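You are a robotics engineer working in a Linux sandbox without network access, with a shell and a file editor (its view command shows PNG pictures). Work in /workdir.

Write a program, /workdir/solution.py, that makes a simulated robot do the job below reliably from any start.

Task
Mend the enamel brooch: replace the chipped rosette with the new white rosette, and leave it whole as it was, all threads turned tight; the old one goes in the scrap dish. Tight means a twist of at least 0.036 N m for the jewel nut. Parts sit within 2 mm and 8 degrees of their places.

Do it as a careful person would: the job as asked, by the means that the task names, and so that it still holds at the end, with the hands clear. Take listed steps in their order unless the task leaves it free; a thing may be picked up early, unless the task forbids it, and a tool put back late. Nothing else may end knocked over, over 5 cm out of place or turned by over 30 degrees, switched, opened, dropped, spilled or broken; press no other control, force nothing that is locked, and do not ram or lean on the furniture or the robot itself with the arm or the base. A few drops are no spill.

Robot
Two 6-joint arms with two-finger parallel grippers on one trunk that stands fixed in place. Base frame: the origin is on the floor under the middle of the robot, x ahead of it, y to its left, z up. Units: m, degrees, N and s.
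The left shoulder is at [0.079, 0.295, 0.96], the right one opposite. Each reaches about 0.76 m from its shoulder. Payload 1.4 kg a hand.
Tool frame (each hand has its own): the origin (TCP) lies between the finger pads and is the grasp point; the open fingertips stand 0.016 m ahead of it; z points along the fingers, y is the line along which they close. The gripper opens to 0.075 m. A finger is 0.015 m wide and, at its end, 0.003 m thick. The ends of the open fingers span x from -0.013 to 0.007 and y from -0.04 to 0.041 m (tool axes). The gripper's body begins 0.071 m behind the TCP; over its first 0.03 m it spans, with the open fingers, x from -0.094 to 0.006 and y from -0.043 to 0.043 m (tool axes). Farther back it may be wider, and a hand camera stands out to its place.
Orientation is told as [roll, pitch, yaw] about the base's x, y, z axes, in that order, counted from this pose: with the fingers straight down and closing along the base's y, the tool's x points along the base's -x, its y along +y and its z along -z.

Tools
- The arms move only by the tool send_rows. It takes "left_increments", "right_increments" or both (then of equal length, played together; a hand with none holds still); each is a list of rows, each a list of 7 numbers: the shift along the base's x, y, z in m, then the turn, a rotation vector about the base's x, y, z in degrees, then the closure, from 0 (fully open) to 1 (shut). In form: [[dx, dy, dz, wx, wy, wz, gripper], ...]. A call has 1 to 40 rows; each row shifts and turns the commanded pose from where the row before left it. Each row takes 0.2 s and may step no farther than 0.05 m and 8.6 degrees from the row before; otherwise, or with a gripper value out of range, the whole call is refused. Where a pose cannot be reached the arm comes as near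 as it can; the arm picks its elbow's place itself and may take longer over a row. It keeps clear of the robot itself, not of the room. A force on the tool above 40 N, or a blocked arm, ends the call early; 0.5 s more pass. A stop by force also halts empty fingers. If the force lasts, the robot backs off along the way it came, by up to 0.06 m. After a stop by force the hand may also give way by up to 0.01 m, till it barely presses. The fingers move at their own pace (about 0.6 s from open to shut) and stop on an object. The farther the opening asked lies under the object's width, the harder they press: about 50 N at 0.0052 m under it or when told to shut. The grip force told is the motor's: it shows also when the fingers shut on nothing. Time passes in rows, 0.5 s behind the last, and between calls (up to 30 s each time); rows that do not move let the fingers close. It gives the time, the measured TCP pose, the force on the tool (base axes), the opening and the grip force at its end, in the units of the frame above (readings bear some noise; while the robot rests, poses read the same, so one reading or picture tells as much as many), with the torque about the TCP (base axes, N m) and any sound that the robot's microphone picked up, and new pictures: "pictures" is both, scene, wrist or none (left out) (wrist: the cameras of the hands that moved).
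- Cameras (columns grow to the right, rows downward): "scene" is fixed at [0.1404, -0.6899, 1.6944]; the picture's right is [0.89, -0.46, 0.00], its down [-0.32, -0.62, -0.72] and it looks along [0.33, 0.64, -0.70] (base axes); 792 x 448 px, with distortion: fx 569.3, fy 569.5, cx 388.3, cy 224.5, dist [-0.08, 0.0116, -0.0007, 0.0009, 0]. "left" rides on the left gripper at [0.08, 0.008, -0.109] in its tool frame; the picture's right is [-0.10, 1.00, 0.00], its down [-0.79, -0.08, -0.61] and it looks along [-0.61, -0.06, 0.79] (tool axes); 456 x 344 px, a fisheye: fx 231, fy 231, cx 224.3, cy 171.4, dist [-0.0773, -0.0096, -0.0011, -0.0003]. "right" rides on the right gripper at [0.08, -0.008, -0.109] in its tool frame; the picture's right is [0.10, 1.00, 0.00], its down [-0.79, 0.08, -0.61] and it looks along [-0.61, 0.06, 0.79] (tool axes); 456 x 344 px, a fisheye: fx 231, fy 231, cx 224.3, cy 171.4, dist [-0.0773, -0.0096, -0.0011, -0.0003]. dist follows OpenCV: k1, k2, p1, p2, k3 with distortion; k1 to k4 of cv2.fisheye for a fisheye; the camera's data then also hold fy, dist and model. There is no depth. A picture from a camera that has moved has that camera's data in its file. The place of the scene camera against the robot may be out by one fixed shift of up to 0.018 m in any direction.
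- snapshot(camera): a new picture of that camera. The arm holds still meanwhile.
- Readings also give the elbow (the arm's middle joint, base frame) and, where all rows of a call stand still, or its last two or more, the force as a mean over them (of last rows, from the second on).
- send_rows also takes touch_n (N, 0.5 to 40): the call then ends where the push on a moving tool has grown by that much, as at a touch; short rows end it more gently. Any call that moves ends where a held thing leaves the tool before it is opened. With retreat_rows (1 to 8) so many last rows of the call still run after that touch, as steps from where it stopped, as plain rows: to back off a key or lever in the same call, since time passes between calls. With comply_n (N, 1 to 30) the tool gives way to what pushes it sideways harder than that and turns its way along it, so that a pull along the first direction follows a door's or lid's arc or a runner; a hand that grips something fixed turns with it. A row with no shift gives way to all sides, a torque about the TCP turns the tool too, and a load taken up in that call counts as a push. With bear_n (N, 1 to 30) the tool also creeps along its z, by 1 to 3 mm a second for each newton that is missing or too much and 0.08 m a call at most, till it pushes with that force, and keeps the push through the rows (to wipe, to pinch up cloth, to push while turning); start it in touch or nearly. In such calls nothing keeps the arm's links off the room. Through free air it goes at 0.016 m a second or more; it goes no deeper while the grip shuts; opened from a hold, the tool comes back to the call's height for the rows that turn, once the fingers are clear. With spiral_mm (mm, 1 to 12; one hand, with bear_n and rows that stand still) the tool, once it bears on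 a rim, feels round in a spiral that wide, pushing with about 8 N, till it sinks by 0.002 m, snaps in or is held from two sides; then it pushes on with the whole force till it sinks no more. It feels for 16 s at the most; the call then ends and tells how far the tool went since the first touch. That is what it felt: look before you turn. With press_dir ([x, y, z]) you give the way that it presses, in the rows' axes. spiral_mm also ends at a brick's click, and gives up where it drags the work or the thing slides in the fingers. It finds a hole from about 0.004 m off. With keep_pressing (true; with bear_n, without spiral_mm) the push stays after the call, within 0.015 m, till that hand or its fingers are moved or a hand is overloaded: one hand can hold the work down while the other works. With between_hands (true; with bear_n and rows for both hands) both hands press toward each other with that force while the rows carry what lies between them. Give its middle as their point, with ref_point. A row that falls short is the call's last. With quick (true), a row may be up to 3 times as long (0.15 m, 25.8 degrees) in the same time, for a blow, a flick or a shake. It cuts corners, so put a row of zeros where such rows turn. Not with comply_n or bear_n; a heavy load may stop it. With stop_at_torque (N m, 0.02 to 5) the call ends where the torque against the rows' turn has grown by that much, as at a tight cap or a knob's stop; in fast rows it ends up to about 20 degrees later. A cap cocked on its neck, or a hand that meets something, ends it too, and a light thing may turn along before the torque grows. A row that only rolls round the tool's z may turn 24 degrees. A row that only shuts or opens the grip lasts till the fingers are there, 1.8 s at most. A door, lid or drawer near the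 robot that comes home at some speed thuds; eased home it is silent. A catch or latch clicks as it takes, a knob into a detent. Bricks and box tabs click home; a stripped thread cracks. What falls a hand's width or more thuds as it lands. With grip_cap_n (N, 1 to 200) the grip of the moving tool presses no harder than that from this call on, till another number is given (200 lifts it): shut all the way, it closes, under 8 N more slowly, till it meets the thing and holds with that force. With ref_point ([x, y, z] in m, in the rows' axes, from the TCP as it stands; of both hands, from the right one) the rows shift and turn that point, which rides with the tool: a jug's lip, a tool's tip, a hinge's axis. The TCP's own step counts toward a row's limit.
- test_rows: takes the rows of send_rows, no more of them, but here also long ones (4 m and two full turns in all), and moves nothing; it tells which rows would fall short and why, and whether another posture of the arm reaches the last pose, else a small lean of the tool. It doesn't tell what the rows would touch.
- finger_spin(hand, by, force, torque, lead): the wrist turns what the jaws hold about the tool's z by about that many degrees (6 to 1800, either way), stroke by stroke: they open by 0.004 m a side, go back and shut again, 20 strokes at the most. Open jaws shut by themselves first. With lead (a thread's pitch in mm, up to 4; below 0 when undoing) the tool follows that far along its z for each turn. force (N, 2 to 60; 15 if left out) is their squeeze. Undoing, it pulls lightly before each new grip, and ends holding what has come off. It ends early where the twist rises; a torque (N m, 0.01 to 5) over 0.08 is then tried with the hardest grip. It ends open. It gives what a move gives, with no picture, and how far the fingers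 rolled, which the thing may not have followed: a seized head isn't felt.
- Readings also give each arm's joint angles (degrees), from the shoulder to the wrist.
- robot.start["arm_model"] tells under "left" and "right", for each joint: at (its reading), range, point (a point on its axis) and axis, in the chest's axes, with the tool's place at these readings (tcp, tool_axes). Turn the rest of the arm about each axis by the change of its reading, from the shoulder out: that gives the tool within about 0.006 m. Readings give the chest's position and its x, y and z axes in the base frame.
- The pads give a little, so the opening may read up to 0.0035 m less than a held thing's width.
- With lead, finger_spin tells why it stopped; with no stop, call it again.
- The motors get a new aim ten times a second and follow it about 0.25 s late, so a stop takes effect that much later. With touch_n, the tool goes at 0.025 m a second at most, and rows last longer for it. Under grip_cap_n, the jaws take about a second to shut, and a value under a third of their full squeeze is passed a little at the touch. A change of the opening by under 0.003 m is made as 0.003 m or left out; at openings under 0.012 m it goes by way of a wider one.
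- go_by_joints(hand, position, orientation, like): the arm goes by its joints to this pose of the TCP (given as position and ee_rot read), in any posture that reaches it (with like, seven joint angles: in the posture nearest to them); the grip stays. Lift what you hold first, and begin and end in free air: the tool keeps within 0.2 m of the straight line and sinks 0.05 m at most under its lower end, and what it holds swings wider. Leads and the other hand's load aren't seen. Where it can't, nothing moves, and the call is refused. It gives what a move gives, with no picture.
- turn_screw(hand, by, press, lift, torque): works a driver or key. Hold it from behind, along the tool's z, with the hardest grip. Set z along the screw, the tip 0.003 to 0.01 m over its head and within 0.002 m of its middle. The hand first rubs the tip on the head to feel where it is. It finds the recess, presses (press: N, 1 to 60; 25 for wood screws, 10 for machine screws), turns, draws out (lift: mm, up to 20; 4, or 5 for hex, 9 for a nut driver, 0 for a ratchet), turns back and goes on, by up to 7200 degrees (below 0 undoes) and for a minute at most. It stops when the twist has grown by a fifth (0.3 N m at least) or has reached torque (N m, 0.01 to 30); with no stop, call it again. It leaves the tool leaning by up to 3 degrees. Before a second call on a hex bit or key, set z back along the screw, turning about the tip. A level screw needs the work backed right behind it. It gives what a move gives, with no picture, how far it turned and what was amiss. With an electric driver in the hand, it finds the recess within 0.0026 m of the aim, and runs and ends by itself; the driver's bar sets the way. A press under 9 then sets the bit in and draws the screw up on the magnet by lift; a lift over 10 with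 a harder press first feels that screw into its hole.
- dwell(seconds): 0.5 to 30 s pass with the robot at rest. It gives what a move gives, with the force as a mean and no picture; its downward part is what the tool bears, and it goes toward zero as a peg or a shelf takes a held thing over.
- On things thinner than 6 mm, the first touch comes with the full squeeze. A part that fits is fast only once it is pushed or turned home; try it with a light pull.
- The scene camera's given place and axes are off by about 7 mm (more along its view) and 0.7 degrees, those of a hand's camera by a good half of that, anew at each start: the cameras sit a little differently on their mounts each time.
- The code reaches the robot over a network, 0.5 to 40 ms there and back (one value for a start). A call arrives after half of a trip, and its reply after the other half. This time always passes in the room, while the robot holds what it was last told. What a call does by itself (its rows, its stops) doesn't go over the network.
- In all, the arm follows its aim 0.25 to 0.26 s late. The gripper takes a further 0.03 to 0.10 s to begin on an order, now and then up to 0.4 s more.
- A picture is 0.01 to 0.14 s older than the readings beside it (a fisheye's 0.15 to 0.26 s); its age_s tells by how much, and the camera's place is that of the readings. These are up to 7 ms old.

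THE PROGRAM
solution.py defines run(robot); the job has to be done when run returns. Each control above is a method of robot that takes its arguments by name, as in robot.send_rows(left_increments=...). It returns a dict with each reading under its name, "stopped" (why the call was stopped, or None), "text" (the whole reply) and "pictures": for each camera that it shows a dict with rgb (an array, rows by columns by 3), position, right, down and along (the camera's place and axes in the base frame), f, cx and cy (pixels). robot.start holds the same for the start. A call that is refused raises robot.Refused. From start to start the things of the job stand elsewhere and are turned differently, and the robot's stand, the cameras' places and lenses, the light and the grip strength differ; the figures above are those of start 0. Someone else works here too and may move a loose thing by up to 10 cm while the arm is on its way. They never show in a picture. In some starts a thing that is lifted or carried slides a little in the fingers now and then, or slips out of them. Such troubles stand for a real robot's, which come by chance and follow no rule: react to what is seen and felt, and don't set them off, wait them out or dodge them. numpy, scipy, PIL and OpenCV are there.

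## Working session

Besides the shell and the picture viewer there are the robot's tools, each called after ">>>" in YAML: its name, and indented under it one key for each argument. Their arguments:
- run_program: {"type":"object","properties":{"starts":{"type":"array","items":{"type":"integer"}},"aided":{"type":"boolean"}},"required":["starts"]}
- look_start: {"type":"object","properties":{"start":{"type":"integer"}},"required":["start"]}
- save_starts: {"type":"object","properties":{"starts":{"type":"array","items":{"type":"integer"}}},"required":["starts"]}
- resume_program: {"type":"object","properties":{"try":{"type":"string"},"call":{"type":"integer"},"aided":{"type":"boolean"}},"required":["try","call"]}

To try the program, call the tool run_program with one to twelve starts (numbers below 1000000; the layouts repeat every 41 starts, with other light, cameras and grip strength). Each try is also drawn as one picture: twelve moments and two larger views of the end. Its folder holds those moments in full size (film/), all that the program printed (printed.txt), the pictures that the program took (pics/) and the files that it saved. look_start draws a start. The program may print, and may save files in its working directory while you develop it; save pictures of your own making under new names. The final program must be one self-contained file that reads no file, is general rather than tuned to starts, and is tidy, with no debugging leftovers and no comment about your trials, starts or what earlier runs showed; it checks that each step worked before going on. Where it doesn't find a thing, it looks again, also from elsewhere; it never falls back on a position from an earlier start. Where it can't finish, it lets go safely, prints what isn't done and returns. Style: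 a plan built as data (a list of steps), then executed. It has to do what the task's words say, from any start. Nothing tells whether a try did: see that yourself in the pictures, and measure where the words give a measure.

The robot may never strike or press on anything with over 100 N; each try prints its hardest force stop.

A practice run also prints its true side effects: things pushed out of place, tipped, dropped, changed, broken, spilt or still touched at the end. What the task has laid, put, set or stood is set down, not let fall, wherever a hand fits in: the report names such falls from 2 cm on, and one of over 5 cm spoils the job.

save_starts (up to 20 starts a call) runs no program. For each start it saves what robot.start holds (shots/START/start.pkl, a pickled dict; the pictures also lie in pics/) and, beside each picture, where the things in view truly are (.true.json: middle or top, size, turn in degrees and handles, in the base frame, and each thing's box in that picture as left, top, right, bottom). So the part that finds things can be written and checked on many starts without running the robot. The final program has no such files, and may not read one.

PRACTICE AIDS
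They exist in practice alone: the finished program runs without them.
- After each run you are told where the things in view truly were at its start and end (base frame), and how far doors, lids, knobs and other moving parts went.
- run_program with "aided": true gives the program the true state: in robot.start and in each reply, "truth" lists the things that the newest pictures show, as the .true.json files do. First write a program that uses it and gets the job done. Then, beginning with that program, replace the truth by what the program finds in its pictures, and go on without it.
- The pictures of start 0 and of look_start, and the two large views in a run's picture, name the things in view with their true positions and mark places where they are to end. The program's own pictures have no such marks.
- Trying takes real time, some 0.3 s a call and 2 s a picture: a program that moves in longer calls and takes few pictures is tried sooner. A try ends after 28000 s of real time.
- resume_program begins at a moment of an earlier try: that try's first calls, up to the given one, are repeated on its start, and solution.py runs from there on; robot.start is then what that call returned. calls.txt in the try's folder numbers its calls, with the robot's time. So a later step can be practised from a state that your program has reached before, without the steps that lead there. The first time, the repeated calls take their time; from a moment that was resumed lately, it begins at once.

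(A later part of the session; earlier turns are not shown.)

```bash
cd /workdir && cat src/f_job.py | head -520
```

```text
# ---------------------------------------------------------------- the hand among the things

SEAT = .027                 # height of the brooch's disc, on which the stack lies
TOP = .049                  # height of the post's end
LEAD_IN = .0016             # how far the nut goes on before its thread takes
THREAD = 2160.              # the nut's turn from there until it is tight
PITCH = .0006
SAFE = .072                 # fingertips at this height clear everything on the board
SQUEEZE = 15.               # newtons; at this grip the nut slips in the fingers at twice the twist asked for
TWIST = .05                 # N m at which the nut counts as tight
FINGER_HALF_WIDTH = .0065
LEANS = (0, 6, 10, 14, 18)
CAMERA_BODY = np.array([[x, y, z] for x in (.06, .1) for y in (-.03, 0, .03) for z in (-.1, -.125)])
HOLDER = [((0, 0), .034), ((-.029, .019), .013), ((-.029, -.019), .013)]    # discs that cover block and leaves

LYING = np.array([.002, .002, .0002, .5, .5, 6])        # how far a pose may be from where it was last seen
IN_HAND = np.array([.002, .002, .0003, 1, 1, 8])
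ANYWHERE = np.array([.004, .004, .0003, 1, 1, 12])


class Thing:
    def __init__(self, name, shape, level=None):
        self.name, self.shape = name, shape
        self.level = level              # its place in the brooch's stack
        self.pose = None                # on the board, as last seen
        self.on_post = False
        self.angle = None               # of its petals on the finished brooch

    @property
    def place(self):
        return self.pose[:3, 3]

    @property
    def seat(self):
        return SEAT + self.level * WHITE.height

    def stand(self, T, z):
        """Notes it as standing level at height z, where T has it."""
        self.pose = shift(*T[:2, 3], z) @ turn("z", yaw_of(T))


def hand_points(opening):
    """Points all over both fingers and round the camera, in the tool's frame."""
    t = np.linspace(0, 1, 6)[:, None, None, None]
    points = np.vstack([(b[None, :, None] * t + b[None, None, :] * (1 - t)).reshape(-1, 3) for b in FINGER_BODIES])
    points = np.unique(points, axis=0) + [0, opening / 2, 0]
    return np.vstack([points, points * [1, -1, 1], CAMERA_BODY])


class Mender:
    def __init__(self, robot):
        self.robot, self.arm, self.picture = robot, None, None
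        self.things = {thing.name: thing for thing in (
            Thing("back", BACK), Thing("chipped rosette", WHITE, 0), Thing("new rosette", WHITE, 0),
            Thing("pink rosette", PINK, 1), Thing("yellow rosette", YELLOW, 2), Thing("jewel nut", NUT, 3),
            Thing("dish", DISH))}
        self.back, self.nut, self.dish = (self.things[name] for name in ("back", "jewel nut", "dish"))
        self.held = self.grasp = self.in_hand = None    # the thing, its pose in the tool when taken, and now
        self.unseen = 0                                 # pictures in a row that did not show it
        self.screwed = THREAD                           # how far the nut is turned on
        self.sink = 0.                                  # how much lower the fingertips are than they seem

    # -- seeing

    def cover(self, over=-1., but=()):
        """Pixels of the last picture that are covered by things higher than `over`."""
        mask = np.zeros(self.picture.hidden.shape, bool)
        for thing in self.things.values():
            T = self.arm.tool @ self.in_hand if thing is self.held else thing.pose
            if T is not None and thing not in but and T[2, 3] > over:
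                mask |= self.picture.outline(self.arm.tool @ self.arm.mount, apply(T, thing.shape.corners()))
        return grow(mask, 1)

    def look(self):
        """Takes a picture and updates the hand's pose, the brooch and what is held."""
        picture = self.picture = self.arm.snapshot()
        picture.covered = self.cover()
        found = self.arm.register(picture)
        if not found:
            self.arm.jostled()
            found = self.arm.register(picture)
        log_look(self, found)
        if not found:
            raise Setback("the board is not where it was")
        picture.balance(MAT_POINTS)
        if self.held:
            self.see_held()
        if self.back.pose is not None and self.follow_up(self.back):
            for thing in self.stack():
                thing.pose[:2, 3] = self.back.place[:2]

    def stack(self):
        return [thing for thing in self.things.values() if thing.on_post]

    def see(self, thing, guess, sigma=LYING):
        """Where a thing shows close to a guess, or None."""
        covered = self.cover(guess[2, 3] + (-.001 if thing is self.back else .001), [thing])
        T, share = thing.shape.fit(self.picture, guess, sigma, covered)
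        log_fit(self, thing, T, share)
        return T if share > .6 else None

    def follow_up(self, thing):
        """Updates a standing thing's pose, and tells whether it still shows there."""
        T = self.see(thing, thing.pose)
        if T is not None:
            thing.stand(T, thing.place[2])
        return T is not None

    def see_held(self):
        tool = self.arm.tool
        T = self.see(self.held, tool @ self.grasp, IN_HAND)
        self.unseen = self.unseen + 1 if T is None else 0
        if T is not None:
            change = untwist(inv(tool @ self.in_hand) @ T)
            self.in_hand = self.in_hand @ twist(change * (1 if np.linalg.norm(change[:3]) > .0006 else .5))
        self.held.pose = tool @ self.in_hand

    def has_slid(self):
        slide = inv(self.grasp) @ self.in_hand
        return self.unseen > 1 or np.linalg.norm(slide[:3, 3]) > .0018 or tilt_of(slide) > 4

    def search(self, thing):
        """Looks for a part anywhere in the last picture, the post included."""
        picture, shape, eye = self.picture, thing.shape, self.picture.camera[:3, 3]
        covered, best = self.cover(but=[thing, self.dish]), (None, .7)
        for ray in shape.likely_places(picture, covered):
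            for z in {self.support(eye + ray), 0}:
                guess = shift(*(eye + ray * (z + shape.face - eye[2]) / ray[2])[:2], z)
                found = shape.fit_any_turn(picture, guess, ANYWHERE, covered)
                if abs(self.support(found[0][:3, 3]) - z) < .001:
                    best = max(best, found, key=lambda f: f[1])
        if best[0] is None and thing.level == len(self.stack()):
            z = TOP - LEAD_IN if thing is self.nut else thing.seat
            T, share = shape.fit_any_turn(picture, shift(*self.back.place[:2], z), LYING, self.cover(z, [thing]))
            thing.on_post = share > .7 and np.linalg.norm((T[:3, 3] - self.back.place)[:2]) < .002
            best = (T, share) if thing.on_post else best
        if best[0] is None:
            return False
        yaw = 0 if thing.pose is None else yaw_of(thing.pose)
        thing.pose = shift(*best[0][:3, 3]) @ turn("z", yaw + wrap(yaw_of(best[0]) - yaw, shape.period))
        log_fit(self, thing, thing.pose, best[1])
        return True

    def support(self, point):
        """The height of what a small thing at this place lies on."""
        if np.linalg.norm(PEGS - point[:2], axis=1).min() < PEG_RADIUS:
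            return PEG_HEIGHT
        if self.dish.pose is not None and (np.abs(apply(inv(self.dish.pose), point)[:2]) < DISH.half).all():
            return DISH.floor
        return 0. if (np.abs(point[:2]) < BOARD).all() else -.009

    def lookouts(self, near=(0, 0)):
        """Poses from which the board is seen well, the one nearest to a place first."""
        spots = [(min(near[0], 0) - .03, .7 * near[1], .11), (-.05, 0, .16), (-.05, -.1, .13), (-.05, .1, .13),
                 (.03, .06, .12), (.03, -.06, .12), (-.12, 0, .13)]
        for spot in map(np.array, spots):
            for lean in (0, 10, 20, 30):
                target = grip_pose(spot, self.arm.heading(spot) / 2, lean)
                if self.arm.ease([target]) > 15:
                    yield target
                    break

    def views(self, thing):
        """Offers the last picture, then new ones from one lookout after another."""
        yield
        for target in self.lookouts((0, 0) if thing.pose is None else thing.place[:2]):
            self.travel(target)
            self.look()
            yield

    def find_board(self):
        """Finds the board anew from above."""
        for target in self.lookouts():
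            self.travel(target)
            picture = self.picture = self.arm.snapshot()
            if self.arm.relocate(picture):
                picture.balance(MAT_POINTS)
                return
        raise Trouble("the brooch board is not to be seen")

    def find(self, thing):
        """Makes sure where a loose part is, looking from several places if need be."""
        for _ in self.views(thing):
            if thing.pose is not None and self.stands(thing) and self.follow_up(thing) or self.search(thing):
                return
        raise Trouble(f"the {thing.name} is not to be seen")

    def stands(self, thing):
        return thing.on_post or abs(thing.place[2] - self.support(thing.place)) < .001

    def find_dish(self):
        """Makes sure where the dish is; a faint match will do if it bears out the known place."""
        best = (None, .025)
        for _ in self.views(self.dish):
            T, score = DISH.find(self.picture, self.cover(but=[self.dish]))
            log_fit(self, self.dish, T, score)
            if .02 < score < .045 and self.dish.pose is not None and np.linalg.norm(T[:3, 3] - self.dish.place) < .012:
                return
            best = max(best, (T, score), key=lambda f: f[1])
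            if score >= .045:
                break
        if best[0] is None:
            raise Trouble("the scrap dish is not to be seen")
        self.dish.pose = best[0]

    # -- choosing grips and places

    def grip_at(self, T, yaw, lean):
        """The tool's pose for gripping a thing at T, with the fingers' lowest corner just above its foot."""
        return grip_pose(T[:3, 3] + UP * (.0012 + self.sink + FINGER_HALF_WIDTH * np.sin(np.radians(lean))), yaw, lean)

    def span(self, thing):
        """The opening with which the fingers go round a thing."""
        return min(2 * thing.shape.radius + .016, OPENING)

    def obstacles(self, but):
        """Middle, radius and height of cylinders that cover all on the board except the dish and one thing."""
        found = [(peg, PEG_RADIUS, PEG_HEIGHT) for peg in PEGS]
        found += [(middle, radius, SEAT) for middle, radius in HOLDER] + [((0, 0), .003, TOP)]
        return found + [(t.place[:2], t.shape.radius + .002, t.place[2] + t.shape.height) for t in self.things.values()
                        if t.pose is not None and t not in (but, self.back, self.dish, self.held)]

    def room(self, tool, opening, but):
        """How far the hand at this pose keeps from the other things on the board."""
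        points = apply(tool, hand_points(opening))
        gaps = [np.maximum(np.linalg.norm(points[:, :2] - middle, axis=1) - radius, points[:, 2] - top)
                for middle, radius, top in self.obstacles(but)]
        in_dish = apply(inv(self.dish.pose), points)
        to_rim = np.abs((np.abs(in_dish[:, :2]) - DISH.half + .003).max(1)) - .003
        gaps.append(np.maximum(to_rim, in_dish[:, 2] - DISH.height))
        return min(np.min(gaps), apply(tool, CAMERA_BODY)[:, 2].min())

    def gap_round(self, T, thing):
        """How far a thing at T keeps from all others and from the mat's border."""
        gaps = [np.linalg.norm(T[:2, 3] - middle) - radius for middle, radius, _ in self.obstacles(thing)]
        gaps.append((np.abs(apply(inv(self.dish.pose), T[:3, 3])[:2]) - DISH.half).max())
        gaps.append((MAT - np.abs(T[:2, 3])).min() + .008)
        return min(gaps) - thing.shape.radius

    def choose_grip(self, thing, goal, leans):
        """Hand yaw and lean for taking a thing between two petals each side, and for bringing it to a goal."""
        shape, choices = thing.shape, []
        step, first = (15, 0) if shape is NUT else (shape.period, yaw_of(thing.pose) + shape.period / 2 - 90)
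        for yaw in wrap(first + np.arange(0, 360, step)):
            for lean in leans:
                tool = self.grip_at(thing.pose, yaw, lean)
                tools = [tool] + ([] if goal is None else [goal @ inv(thing.pose) @ tool])
                ease = self.arm.ease(tools + [shift(z=.04) @ t for t in tools])
                if ease > 3:
                    room = 1 if thing.on_post else self.room(tool, self.span(thing), thing)
                    awry = sum(abs(wrap(hand_yaw(t) - self.arm.heading(t[:3, 3]) / 2)) for t in tools) / len(tools)
                    choices.append((lean + awry / 6 + max(28 - ease, 0) + max(.005 - room, 0) * 6000, yaw, lean))
        if not choices:
            raise Trouble(f"the {thing.name} is out of the arm's reach")
        return min(choices)[1:]

    def free_spot(self, thing, tool_for):
        """A pose on the mat for a thing, with room for the fingers and within easy reach of tool_for(pose)."""
        for spin in (0, 45, -45, 90, -90):
            choices = []
            for x, y in product(np.arange(-.075, .07, .015), np.arange(-.21, .211, .015)):
                spot = shift(x, y, 0) @ turn("z", yaw_of(thing.pose) + spin)
                room = self.gap_round(spot, thing)
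                room = min(room, self.room(tool_for(spot), self.span(thing), thing)) if room > .004 else 0
                if room > .004:
                    choices.append((np.hypot(x, y) + 6 * max(.018 - room, 0), spot))
            best = (np.inf, None)
            for cost, spot in sorted(choices, key=lambda c: c[0]):
                if cost < best[0]:
                    ease = self.arm.ease([tool_for(spot), shift(z=SAFE) @ tool_for(spot)])
                    best = min(best, (cost + .006 * max(32 - ease, 0) if ease > 12 else np.inf, spot), key=lambda b: b[0])
            if best[1] is not None:
                return best[1]
        raise Trouble(f"there is no free spot for the {thing.name}")

    def dish_spot(self):
        """The pose for the held rosette in the dish, tilted no more than the arm's reach demands."""
        thing, choices = self.held, []
        ahead = self.arm.heading(self.dish.place)
        for tilt in range(0, 31, 5):
            for yaw in range(-180, 180, 15):
                lift = DISH.floor + (thing.shape.radius + .003) * np.sin(np.radians(tilt))
                spot = shift(*self.dish.place[:2], lift) @ turn("z", ahead) @ turn("y", -tilt) @ turn("z", yaw)
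                tool = self.carrying(spot)
                ease = self.arm.ease([tool, shift(z=SAFE) @ tool])
                if ease > 3:
                    room = self.room(tool, self.arm.opening + .008, thing)
                    awry = abs(wrap(hand_yaw(tool) - ahead / 2))
                    choices.append((tilt + awry / 10 + max(20 - ease, 0) + max(.008 - room, 0) * 3000, spot))
        if not choices:
            raise Trouble("the dish is out of the arm's reach")
        return min(choices, key=lambda c: c[0])[1]

    # -- moving

    def check_grip(self):
        if self.held and self.arm.opening < 1.5 * self.held.shape.radius:
            name, self.held = self.held.name, None
            raise Setback(f"the {name} slipped out of the fingers")

    def rise(self):
        """Lifts the hand clear, drawing it in a little where the arm would have to stretch too far."""
        arm = self.arm
        if arm.tip[2] < SAFE - .006:
            inward, up = -ring(np.radians(arm.heading(arm.tip))), (SAFE - arm.tip[2]) * UP
            targets = [shift(*up + way * inward) @ arm.tool for way in np.arange(0, .03, .003)]
            arm.go(next((target for target in targets if arm.ease([target]) > 5), targets[0]), .008)
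        self.check_grip()

    def travel(self, target):
        """Goes to a pose, over the top of everything unless it is straight above or below."""
        arm, there = self.arm, apply(target, TIP)
        if np.linalg.norm((there - arm.tip)[:2]) > .008 or abs(wrap(hand_yaw(target) - hand_yaw(arm.tool))) > 10:
            self.rise()
            if there[2] < SAFE - .006:
                arm.go(shift(z=SAFE - there[2]) @ target)
                self.check_grip()
                self.look()
        arm.go(target, .02 if there[2] > SAFE - .006 else .008)
        self.check_grip()

    def align(self, goal, across, height, watch=None, rounds=7):
        """Looks and nudges in turn until the tool is at goal(), which follows what the pictures show."""
        point = self.in_hand[:3, 3] if self.held else TIP
        for _ in range(rounds):
            self.look()
            if watch and not self.follow_up(watch) and not watch.on_post:
                raise Setback(f"the {watch.name} is not where it was")
            log_align(self, goal(), point)
            if self.arm.is_near(goal(), across, height, point=point):
                return
            self.arm.creep(goal(), .7 * across, .7 * height, point=point, tries=4)
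            self.check_grip()
        if not self.arm.is_near(goal(), 2 * across, 2 * height, 3, point):
            raise Setback("the hand does not get to its place")

    def close_on(self, thing, squeeze=SQUEEZE):
        self.arm.shut(squeeze)
        self.arm.jostled()
        if not 1.65 * thing.shape.radius < self.arm.opening < 2 * thing.shape.radius + .002:
            self.arm.set_opening(self.span(thing))
            raise Setback(f"the fingers missed the {thing.name}")

    def hold(self, thing):
        """Notes how the thing, which still stands on its support, sits between the shut fingers."""
        self.look()
        T = self.see(thing, thing.pose, LYING * [1, 1, 1, 1, 1, 2])
        if T is not None:
            thing.stand(T, thing.place[2])
        self.held, self.unseen, thing.on_post = thing, 0, False
        self.grasp = self.in_hand = inv(self.arm.tool) @ thing.pose

    def take(self, thing, goal=None, leans=LEANS):
        """Grips a thing that has been found and lifts it clear."""
        arm, threaded = self.arm, thing.on_post
        yaw, lean = self.choose_grip(thing, goal, leans)
        log("take", thing.name, yaw, lean)
        turned = yaw_of(thing.pose)

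        def grip():
            return self.grip_at(thing.pose, yaw + (yaw_of(thing.pose) - turned) * (thing is not self.nut), lean)

        hover = shift(z=thing.shape.height + .008)
        self.rise()
        arm.set_opening(self.span(thing))
        self.travel(shift(z=.004) @ hover @ grip())
        self.align(lambda: hover @ grip(), .002, .003, thing)
        arm.creep(shift(z=.002) @ grip(), .001, .001)
        self.align(grip, .0008, .0006, thing)
        self.close_on(thing)
        self.hold(thing)
        if threaded:
            self.slide_to(TOP + .004)
        self.rise()

    def carrying(self, T):
        """The tool's pose at which the held thing is at T."""
        return T @ inv(self.in_hand)

    def push(self, target, across=.0007, tries=3):
        """Nudges the held thing toward a tool pose, as far as it goes, and looks."""
        self.arm.creep(target, across, .0006, point=self.in_hand[:3, 3], free=False, stride=.003, tries=tries)
        self.check_grip()
        self.arm.jostled()
        self.look()

    def slide_to(self, z):
        """Slides the held thing along the post in short stretches, keeping it centred."""
        for _ in range(8):
            now = self.held.place[2]
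            if abs(z - now) < .0008 or now > z > TOP:
                break
            stretch = shift(*self.back.place[:2], now + np.clip(z - now, -.008, .008))
            self.push(self.carrying(stretch @ turn("z", yaw_of(self.held.pose))))
            log("slide", self.held.place * 1e3)

    def release(self):
        thing, self.held = self.held, None
        self.arm.set_opening(min(self.arm.opening + .012, OPENING))
        self.arm.jostled()
        return thing

    def set_down(self, T):
        """Lowers the held thing to the pose T until it stands, and lets go."""
        self.travel(shift(z=.016) @ self.carrying(T))
        self.align(lambda: shift(z=.006) @ self.carrying(T), .002, .002)
        self.push(shift(z=-.0005) @ self.carrying(T), .002)
        thing = self.release()
        thing.stand(thing.pose, self.support(thing.place))
        self.rise()
        self.look()

    def meet_post(self, yaw, depth):
        """Brings the held thing's hole over the post and lowers it until the post is `depth` inside."""
        def over(z):
            return self.carrying(shift(*(self.back.place[:2] + aside), z) @ turn("z", yaw))

        aside = (0, 0)
        self.travel(over(TOP + .02))
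        for aside in [(0, 0), (0, 0), *(.0011 * ring(np.radians([0, 180, 90, 270]))[:, :2])]:
            self.align(lambda: over(TOP + .002), .0005, .001)
            log("over post", aside)
            if self.has_slid():
                raise Setback(f"the {self.held.name} has slid in the fingers")
            self.push(over(TOP - depth - .001), .0006, 2)
            log("pushed", self.held.place * 1e3)
            centred = np.linalg.norm((self.held.place - self.back.place)[:2]) < .002
            if centred and self.held.place[2] < TOP - depth / 2 - .0003:
                return
            self.arm.creep(over(TOP + .002), .001, .001, point=self.in_hand[:3, 3], free=False)
        raise Setback(f"the {self.held.name} does not go on the post")

    def recover(self):
        """After a setback: empties the hand, lifts it clear and finds the board again."""
        self.arm.send([self.arm.command] * 3)
        with suppress(Setback):
            self.check_grip()
        thing = self.held
        if thing:
            thing.pose = self.arm.tool @ self.in_hand
            centred = np.linalg.norm((thing.place - self.back.place)[:2]) < .002
            if centred and thing.place[2] < TOP - .001:
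                self.leave_on_post()
        else:
            self.arm.set_opening(min(self.arm.opening + .012 * (self.arm.closure == 1), OPENING))
        self.rise()
        self.find_board()
        if self.held:
            self.set_down(self.free_spot(thing, self.carrying))

    def leave_on_post(self):
        thing = self.release()
        z = TOP - LEAD_IN - PITCH * max(self.screwed, 0) / 360 if thing is self.nut else thing.seat
        thing.pose, thing.on_post = shift(*self.back.place[:2], z) @ turn("z", yaw_of(thing.pose)), True

    # -- the nut

    def stroke_range(self):
        """The lean and the two hand yaws between which the nut is turned."""
        middle, nut = self.arm.heading(self.back.place), shift(z=TOP)
        for ease, (lean, half) in product((25, 12), ((10, 90), (13, 75), (16, 70), (19, 60), (19, 45), (22, 45))):
            if self.arm.ease([self.grip_at(nut, yaw, lean) for yaw in middle + np.linspace(-half, half, 5)]) > ease:
                return lean, middle - half, middle + half
        raise Trouble("the nut is out of the arm's reach")

    def grip_nut(self, yaw, lean, squeeze=SQUEEZE):
        """Swings the open fingers round the nut to this yaw and shuts them on it."""
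        def grip():
            return shift(z=-.0006) @ self.grip_at(self.nut.pose, yaw, lean)

        arm = self.arm
        arm.set_opening(.036)
        if np.linalg.norm(arm.miss(grip())[:3]) < .006:
            arm.go(grip(), free=False)
        else:
            self.travel(shift(z=.02) @ grip())
            self.align(lambda: shift(z=.014) @ grip(), .002, .003)
        self.align(grip, .0008, .0008)
        self.close_on(self.nut, squeeze)

    def turn_nut(self, angle, rise=0., **options):
        """Turns the gripped nut about the post. Tells whether a rising twist ended the turn."""
        arm, axis, before = self.arm, shift(*self.back.place), hand_yaw(self.arm.tool)
        target = shift(z=rise) @ axis @ turn("z", angle) @ inv(axis) @ arm.tool
        try:
            arm.go(target, free=False, point=apply(inv(arm.tool), self.nut.place), **options)
        except Stopped as stop:
            if "torque" not in str(stop):
                raise
        arm.jostled()
        gone = angle / 2 + wrap(hand_yaw(arm.tool) - before - angle / 2)
        self.screwed = min(self.screwed - gone, THREAD)
        self.nut.pose[2, 3] = TOP - LEAD_IN - PITCH * max(self.screwed, 0) / 360
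        log_turn(self, angle, gone)
        return bool(arm.reading["stopped"])

    def comes_off(self):
        """Pulls the held nut up a little and tells whether the brooch stayed behind; if not, sets it back."""
        rosette = self.things["pink rosette"]
        self.look()
        self.follow_up(rosette)
        start, before = self.arm.tool, rosette.pose.copy()
        self.push(shift(z=.0045) @ start, .001)
        misses = []
        for guess in (before, self.arm.tool @ inv(start) @ before):
            T = self.see(rosette, guess, ANYWHERE)
            misses.append(1 if T is None else np.linalg.norm((T - guess)[:2, 3]))
        log("pull", (self.arm.tool - start)[2, 3] * 1e3, np.array(misses) * 1e3)
        if misses[0] < misses[1] and self.held.place[2] > TOP + .001:
            return True
        self.push(shift(z=-.0005) @ start, .001)
        return False

    def unscrew(self):
        """Turns the nut until it comes away in the fingers."""
        lean, low, high = self.stroke_range()
        stroke, middle = high - low, (high + low) / 2
        log("strokes", lean, low, high)
        while self.screwed > .6 * stroke:
            left = self.screwed - stroke / 2
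```

```bash
cd /workdir && cat src/f_job.py | sed -n 520,760p; cat src/z_dev.py
```

```text
            left = self.screwed - stroke / 2
            angle = left / np.ceil(left / stroke)
            self.grip_nut(middle - angle / 2, lean, 40. if self.screwed > THREAD - 90 else SQUEEZE)
            self.turn_nut(angle)
        for _ in range(12):
            inward = stroke / 3 * (self.screwed <= 0)       # a nut that was pressed back has to take anew
            self.grip_nut(low + inward, lean)
            self.hold(self.nut)
            if inward:
                self.turn_nut(-inward)
            self.turn_nut(stroke, .0005)
            if self.comes_off():
                self.screwed = 0.
                return self.rise()
            self.leave_on_post()
        raise Trouble("the nut does not come off")

    def start_nut(self):
        """Takes the nut, sets it on the post and turns it until its thread holds."""
        lean, low, high = self.stroke_range()
        self.take(self.nut, leans=[lean])
        for _ in range(3):
            yaw = np.clip(0, low + 110, high)
            self.meet_post(yaw_of(self.nut.pose) + wrap(yaw - hand_yaw(self.arm.tool)), LEAD_IN)
            self.screwed = 0.
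            self.turn_nut(low - yaw, -.001)
            if not self.comes_off():
                return self.leave_on_post()
        raise Setback("the nut's thread does not take")

    # -- the steps

    def choose_arm(self):
        """Finds the board, in the first pictures or from further places, and parks the arm that is farther off."""
        left, right = arms = [Arm(self.robot, side) for side in ("left", "right")]
        for seer, other, y in ((right, left, None), (left, right, None), (right, left, -.05), (right, left, -.3),
                               (left, right, .05), (left, right, .3)):
            if y is None:
                picture = seer.finger_pictures[0]
                picture.hide_hand(seer.mount, 8)
            else:
                other.park()
                seer.hover(.36, y, 10)
                picture = seer.snapshot()
            if seer.find_board(picture):
                board = inv(seer.base)
                arm, idle = sorted(arms, key=lambda a: np.linalg.norm(a.pivots[0] - board[:3, 3]))
                idle.park()
                arm.start_tracking(inv(board))
                self.arm = arm
                return
        raise Trouble("the brooch board is not to be seen")

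    def survey(self):
        """Measures the camera's place on the hand, the brooch as it is, and the loose things."""
        arm = self.arm
        arm.go(max(self.lookouts(), key=lambda target: target[2, 3], default=arm.tool))
        arm.calibrate()
        self.find_board()
        self.back.pose = shift(z=SEAT)
        for name in ("chipped rosette", "pink rosette", "yellow rosette", "jewel nut"):
            self.things[name].pose, self.things[name].on_post = shift(z=self.things[name].seat), True
        lean = next(lean for lean in LEANS if arm.ease([grip_pose(SAFE * UP, 0, lean)]) > 22 or lean == LEANS[-1])
        for opening, height in ((.03, .09), (.05, SAFE)):
            arm.set_opening(opening)
            self.travel(grip_pose(height * UP, 0, lean))
            arm.calibrate()
        self.look()
        if not self.follow_up(self.back):
            raise Setback("the brooch is not in its holder")
        for thing in self.stack()[:3]:
            covered = self.cover(thing.seat + .001)
            T, share = thing.shape.fit_any_turn(self.picture, thing.pose, LYING * [.3, .3, 1, 1, 1, 2], covered)
            log_fit(self, thing, T, share)
            if share < .5:
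                raise Setback(f"the {thing.name} is not to be seen on the brooch")
            thing.stand(T, thing.seat)
            thing.angle = yaw_of(T) - yaw_of(self.back.pose)
        self.things["new rosette"].angle = self.things["chipped rosette"].angle
        self.find(self.things["new rosette"])
        self.find_dish()

    def feel_mat(self):
        """Touches the mat with the fingertips, to learn how low they truly reach."""
        arm, probe = self.arm, self.things["yellow rosette"]

        def tool_for(spot):
            return grip_pose(spot[:3, 3], arm.heading(spot[:3, 3]) / 2)

        target = tool_for(self.free_spot(probe, tool_for))
        arm.set_opening(2 * probe.shape.radius)
        self.travel(shift(z=.014) @ target)
        self.align(lambda: shift(z=.007) @ target, .003, .002)
        arm.creep(shift(z=-.004) @ target, .003, .001, free=False, stride=.002, tries=1)
        arm.jostled()
        self.look()
        log("touch", arm.tip[2] * 1e3, 180 - tilt_of(arm.tool), np.array(arm.reading[arm.side + "_ft_force"]))
        self.sink = np.clip(arm.tip[2], .001, .0035)
        self.rise()

    def lift_off(self, thing):
        if thing is self.nut:
            self.unscrew()
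        else:
            self.take(thing)

    def lay_aside(self, name):
        thing = self.things[name]
        if not thing.on_post:
            self.find(thing)
        if thing.on_post:
            self.lift_off(thing)
            self.set_down(self.free_spot(thing, self.carrying))
            self.find(thing)
        if thing.on_post:
            raise Setback(f"the {name} is still on the post")

    def scrap(self, name):
        thing = self.things[name]
        if not thing.on_post:
            self.find(thing)
        if not self.in_dish(thing):
            self.find_dish()
            self.take(thing)
            for _ in range(3):
                was = self.dish.place
                self.travel(shift(z=SAFE) @ self.carrying(self.dish_spot()))
                self.look()
                self.find_dish()
                if np.linalg.norm(self.dish.place - was) < .012:
                    break
            self.set_down(self.dish_spot())
        self.find(thing)
        self.find_dish()
        if not self.in_dish(thing):
            raise Setback(f"the {name} is not in the dish")

    def in_dish(self, thing):
        return (np.abs(apply(inv(self.dish.pose), thing.place)[:2]) < DISH.half - .02).all()

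    def aim(self, thing):
        """The yaw at which a rosette is laid: a little short of its place, as tightening drags it along."""
        yaw = yaw_of(thing.pose)
        return yaw + wrap(thing.angle + 1.5 * thing.level + 1 - yaw, thing.shape.period)

    def thread_on(self, name):
        thing = self.things[name]
        self.find(thing)
        yaw = self.aim(thing)
        if not thing.on_post or abs(yaw - yaw_of(thing.pose)) > 3:
            self.take(thing, shift(z=thing.seat) @ turn("z", yaw))
            self.meet_post(yaw, .003)
            self.slide_to(thing.seat)
            self.leave_on_post()
            self.rise()
            self.look()
        thing.on_post = self.follow_up(thing) and np.linalg.norm((thing.place - self.back.place)[:2]) < .0018
        log("laid", thing.on_post, (thing.place - self.back.place) * 1e3, self.aim(thing) - yaw_of(thing.pose))
        if not thing.on_post or abs(self.aim(thing) - yaw_of(thing.pose)) > 3:
            raise Setback(f"the {name} does not sit in its place")

    def screw_on(self, name):
        if not self.nut.on_post:
            self.find(self.nut)
        if not self.nut.on_post:
            self.start_nut()

    def tighten(self, name):
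        lean, low, high = self.stroke_range()
        for _ in range(int(2 * THREAD / (high - low))):
            self.grip_nut(high, lean)
            if self.turn_nut(low - high, -.0005, stop_at_torque=TWIST):
                log("tight?", self.screwed)
                if self.screwed > THREAD - 400:
                    break
            if self.screwed >= THREAD:
                break
        self.arm.set_opening(.036)

    def inspect(self):
        self.rise()
        self.look()
        for thing in self.stack():
            self.follow_up(thing)
        self.arm.go(shift(z=.08) @ self.arm.tool)

    # -- running the steps

    def carry_out(self, action, *arguments):
        """Does one step, starting it afresh after each setback."""
        for attempt in range(ATTEMPTS):
            try:
                if attempt and self.arm:
                    self.recover()
                return action(self, *arguments)
            except Setback as setback:
                reason = str(setback)
                print(f"Setback: {reason}")
        raise Trouble(reason)

    def give_up(self):
        """Sets down what is held, by feel if it cannot be done by sight, and lifts the hand clear."""
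        with suppress(Trouble, self.robot.Refused):
            self.recover()
        if self.held:
            with suppress(Trouble, self.robot.Refused):
                self.arm.go(shift(z=-self.arm.tip[2]) @ self.arm.tool, .004, free=False, touch_n=8)
        with suppress(Trouble, self.robot.Refused):
            self.release()
            self.rise()


ATTEMPTS = 6
PLAN = [
    ("find the board", Mender.choose_arm),
    ("measure the brooch and find the new rosette and the dish", Mender.survey),
    ("feel the mat", Mender.feel_mat),
    ("unscrew the jewel nut and lay it aside", Mender.lay_aside, "jewel nut"),
    ("lay the yellow rosette aside", Mender.lay_aside, "yellow rosette"),
    ("lay the pink rosette aside", Mender.lay_aside, "pink rosette"),
    ("put the chipped rosette in the scrap dish", Mender.scrap, "chipped rosette"),
    ("put the new rosette on the post", Mender.thread_on, "new rosette"),
    ("put the pink rosette on the post", Mender.thread_on, "pink rosette"),
    ("put the yellow rosette on the post", Mender.thread_on, "yellow rosette"),
    ("start the jewel nut on its thread", Mender.screw_on, "jewel nut"),
    ("turn the jewel nut tight", Mender.tighten, "jewel nut"),
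    ("check the brooch and take the hand clear", Mender.inspect),
]


def run(robot):
    mender = Mender(robot)
    for index, (_, *step) in enumerate(PLAN):
        try:
            mender.carry_out(*step)
        except (Trouble, robot.Refused) as trouble:
            if mender.arm:
                mender.give_up()
            print(f"Stopped, as {trouble}. Not done: " + "; ".join(title for title, *_ in PLAN[index:]) + ".")
            return
    print("The brooch is mended.")


# ---- development only
import pickle as _pickle, time as _time, traceback as _tb, os as _os, copy as _copy
class Logged:
    def __init__(s, robot):
        s._r = robot; s.Refused = robot.Refused; s.old = []
        if globals().get('RESUME'):
            s.old = _pickle.load(open('/workdir/runs/%s/log.pkl' % RESUME[0], 'rb'))[:RESUME[1] + 1]
        s.start = s.old[0][2] if s.old else robot.start
        s.log = [('start', None, s.start)]; s.last = s.start
    def __getattr__(s, name):
        def f(**k):
            if len(s.log) < len(s.old):
                n, kk, o = s.old[len(s.log)]
                assert n == name, ('replay differs', len(s.log), n, name)
                if kk != k: print('REPLAY ARGS DIFFER', len(s.log))
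                s.log.append((n, kk, o)); s.last = o
                if len(s.log) == len(s.old): print('---- live from here')
                if isinstance(o, str): raise s.Refused(o)
                return o
            try: o = getattr(s._r, name)(**k)
            except s.Refused as e:
                s.log.append((name, k, str(e))); print('REFUSED', e); raise
            if o.get('stopped'): print(len(s.log), 'STOPPED', o['stopped'])
            for l in o['text'].split('\n'):
                if l and not l.startswith(('left', 'right', 'chest', 'time', 'picture')) and name != 'snapshot': print('   TEXT', len(s.log), l[:200])
            s.log.append((name, k, o)); s.last = o
            return o
        return f
NOTES = []; STATES = {}
class Until(Exception): pass
def until(n):
    if len(ROBOT.log) - 1 >= n: raise Until
def mark(*a, **k): NOTES.append((len(ROBOT.log) - 1, a, k))
def tr(*names):
    o = [o for _, _, o in ROBOT.log if isinstance(o, dict) and o.get('truth')]
    if not o: return ''
    b = np.array([t for t in ROBOT.start['truth'] if t['name'] == 'brooch board'][0]['centre']) - [0, 0, .007]
    return ' | '.join('%s %s y%d t%s' % (t['name'].split()[-1 if t['name'].startswith(('brooch', 'scrap')) else 0], np.round((t['centre'] - b) * 1e3).astype(int), t.get('yaw'), t.get('tilt'))
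                      for n in names for t in o[-1]['truth'] if t['name'].startswith(n) and 'centre' in t)
def log(*a):
    if 'ROBOT' in globals(): print(len(ROBOT.log) - 1, *[np.round(x, 2) if isinstance(x, (float, tuple)) else x for x in a], '\n      ' + tr(*WATCH) if a[0] in ('=====', 'pushed', 'slide', 'pull', 'over post', 'laid', 'RECOVER', 'tight?') and tr(*WATCH) else '')
WATCH = ('jewel', 'yellow', 'pink', 'chipped', 'new', 'brooch back', 'brooch board', 'scrap')
def log_look(m, ok):
    a, p = m.arm, m.picture
    mark('look', camera=p.camera, mount=a.mount, tag='', things={k: None if t.pose is None else t.pose.copy() for k, t in m.things.items()}, held=m.held and m.held.name)
    log('look', ok, '%.2f' % p.share, 'tip', a.tip * 1e3, 'tilt %.1f yaw %.1f open %.1f' % (180 - tilt_of(a.tool), hand_yaw(a.tool), a.opening * 1e3), 'jump', p.jump[:3] * 1e3 if ok else '')
def log_fit(m, t, T, share):
    if T is not None: log('     fit', t.name, T[:3, 3] * 1e3, 'yaw %.1f tilt %.1f share %.3f' % (yaw_of(T), tilt_of(T), share), *(('in hand', (apply(inv(m.arm.tool), T[:3, 3]) - TIP) * 1e3) if t is m.held else ()))
def log_align(m, T, point): log('     miss', m.arm.miss(T, point) * [1e3, 1e3, 1e3, 1, 1, 1])
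def log_turn(m, angle, gone):
    a = m.arm; r = a.reading; s = a.side
    log('TURN %.1f gone %.1f screwed %.0f' % (angle, gone, m.screwed), 'tip', a.tip * 1e3, 'F', np.array(r[s + '_ft_force']), 'T', np.array(r[s + '_wrist_torque']), 'open %.1f grip %.1f' % (a.opening * 1e3, r[s + '_grip_force']), 'cmd-q', a.command - a.bias - a.q, r['stopped'])
def _dump(m):
    plain = lambda o, skip: {k: _copy.deepcopy(v) for k, v in o.__dict__.items() if k not in skip}
    return dict(m=plain(m, ('robot', 'arm', 'things', 'back', 'nut', 'dish', 'held', 'picture')), held=m.held and m.held.name,
                arm=plain(m.arm, ('robot', 'finger_pictures')), things={k: plain(t, ('shape',)) for k, t in m.things.items()},
                picture=m.picture and plain(m.picture, ()))
def _load(m, s):
    m.__dict__.update(s['m']); m.held = s['held'] and m.things[s['held']]
    m.arm = Arm(m.robot, s['arm']['side']); m.arm.__dict__.update(s['arm'])
    for k, t in s['things'].items(): m.things[k].__dict__.update(t)
    if s['picture']: m.picture = Picture.__new__(Picture); m.picture.__dict__.update(s['picture'])
_carry, _recover, _count = Mender.carry_out, Mender.recover, [0]
def _carry_out(m, action, *a):
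    i = _count[0]; _count[0] += 1
    if globals().get('JUMP'):
        S = _pickle.load(open('/workdir/runs/%s/states.pkl' % JUMP[0], 'rb'))[JUMP[1]]
        if i < S['index']: return
        if i == S['index']:
            _load(m, S); ROBOT.log = _pickle.load(open('/workdir/runs/%s/log.pkl' % JUMP[0], 'rb'))[:JUMP[1] + 1]; ROBOT.start = ROBOT.log[0][2]
            if globals().get('EXPERIMENT'): EXPERIMENT(m); raise Until
    if m.arm: STATES[len(ROBOT.log) - 1] = dict(_dump(m), index=i)
    log('=====', action.__name__, *a)
    if globals().get('LAST') is not None and i > LAST: raise Until
    return _carry(m, action, *a)
def _rec(m):
    log('RECOVER'); _recover(m)
Mender.carry_out, Mender.recover = _carry_out, _rec
_run = run
def run(robot):
    global ROBOT
    ROBOT = Logged(robot); t = _time.time()
    np.set_printoptions(precision=2, suppress=True, linewidth=200)
    try: _run(ROBOT)
    except Until: pass
    finally:
        _pickle.dump(ROBOT.log, open('log.pkl', 'wb')); _pickle.dump(NOTES, open('notes.pkl', 'wb')); _pickle.dump(STATES, open('states.pkl', 'wb'))
        print('real', round(_time.time() - t), 'cpu', round(_time.process_time()), 'calls', len(ROBOT.log))
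```

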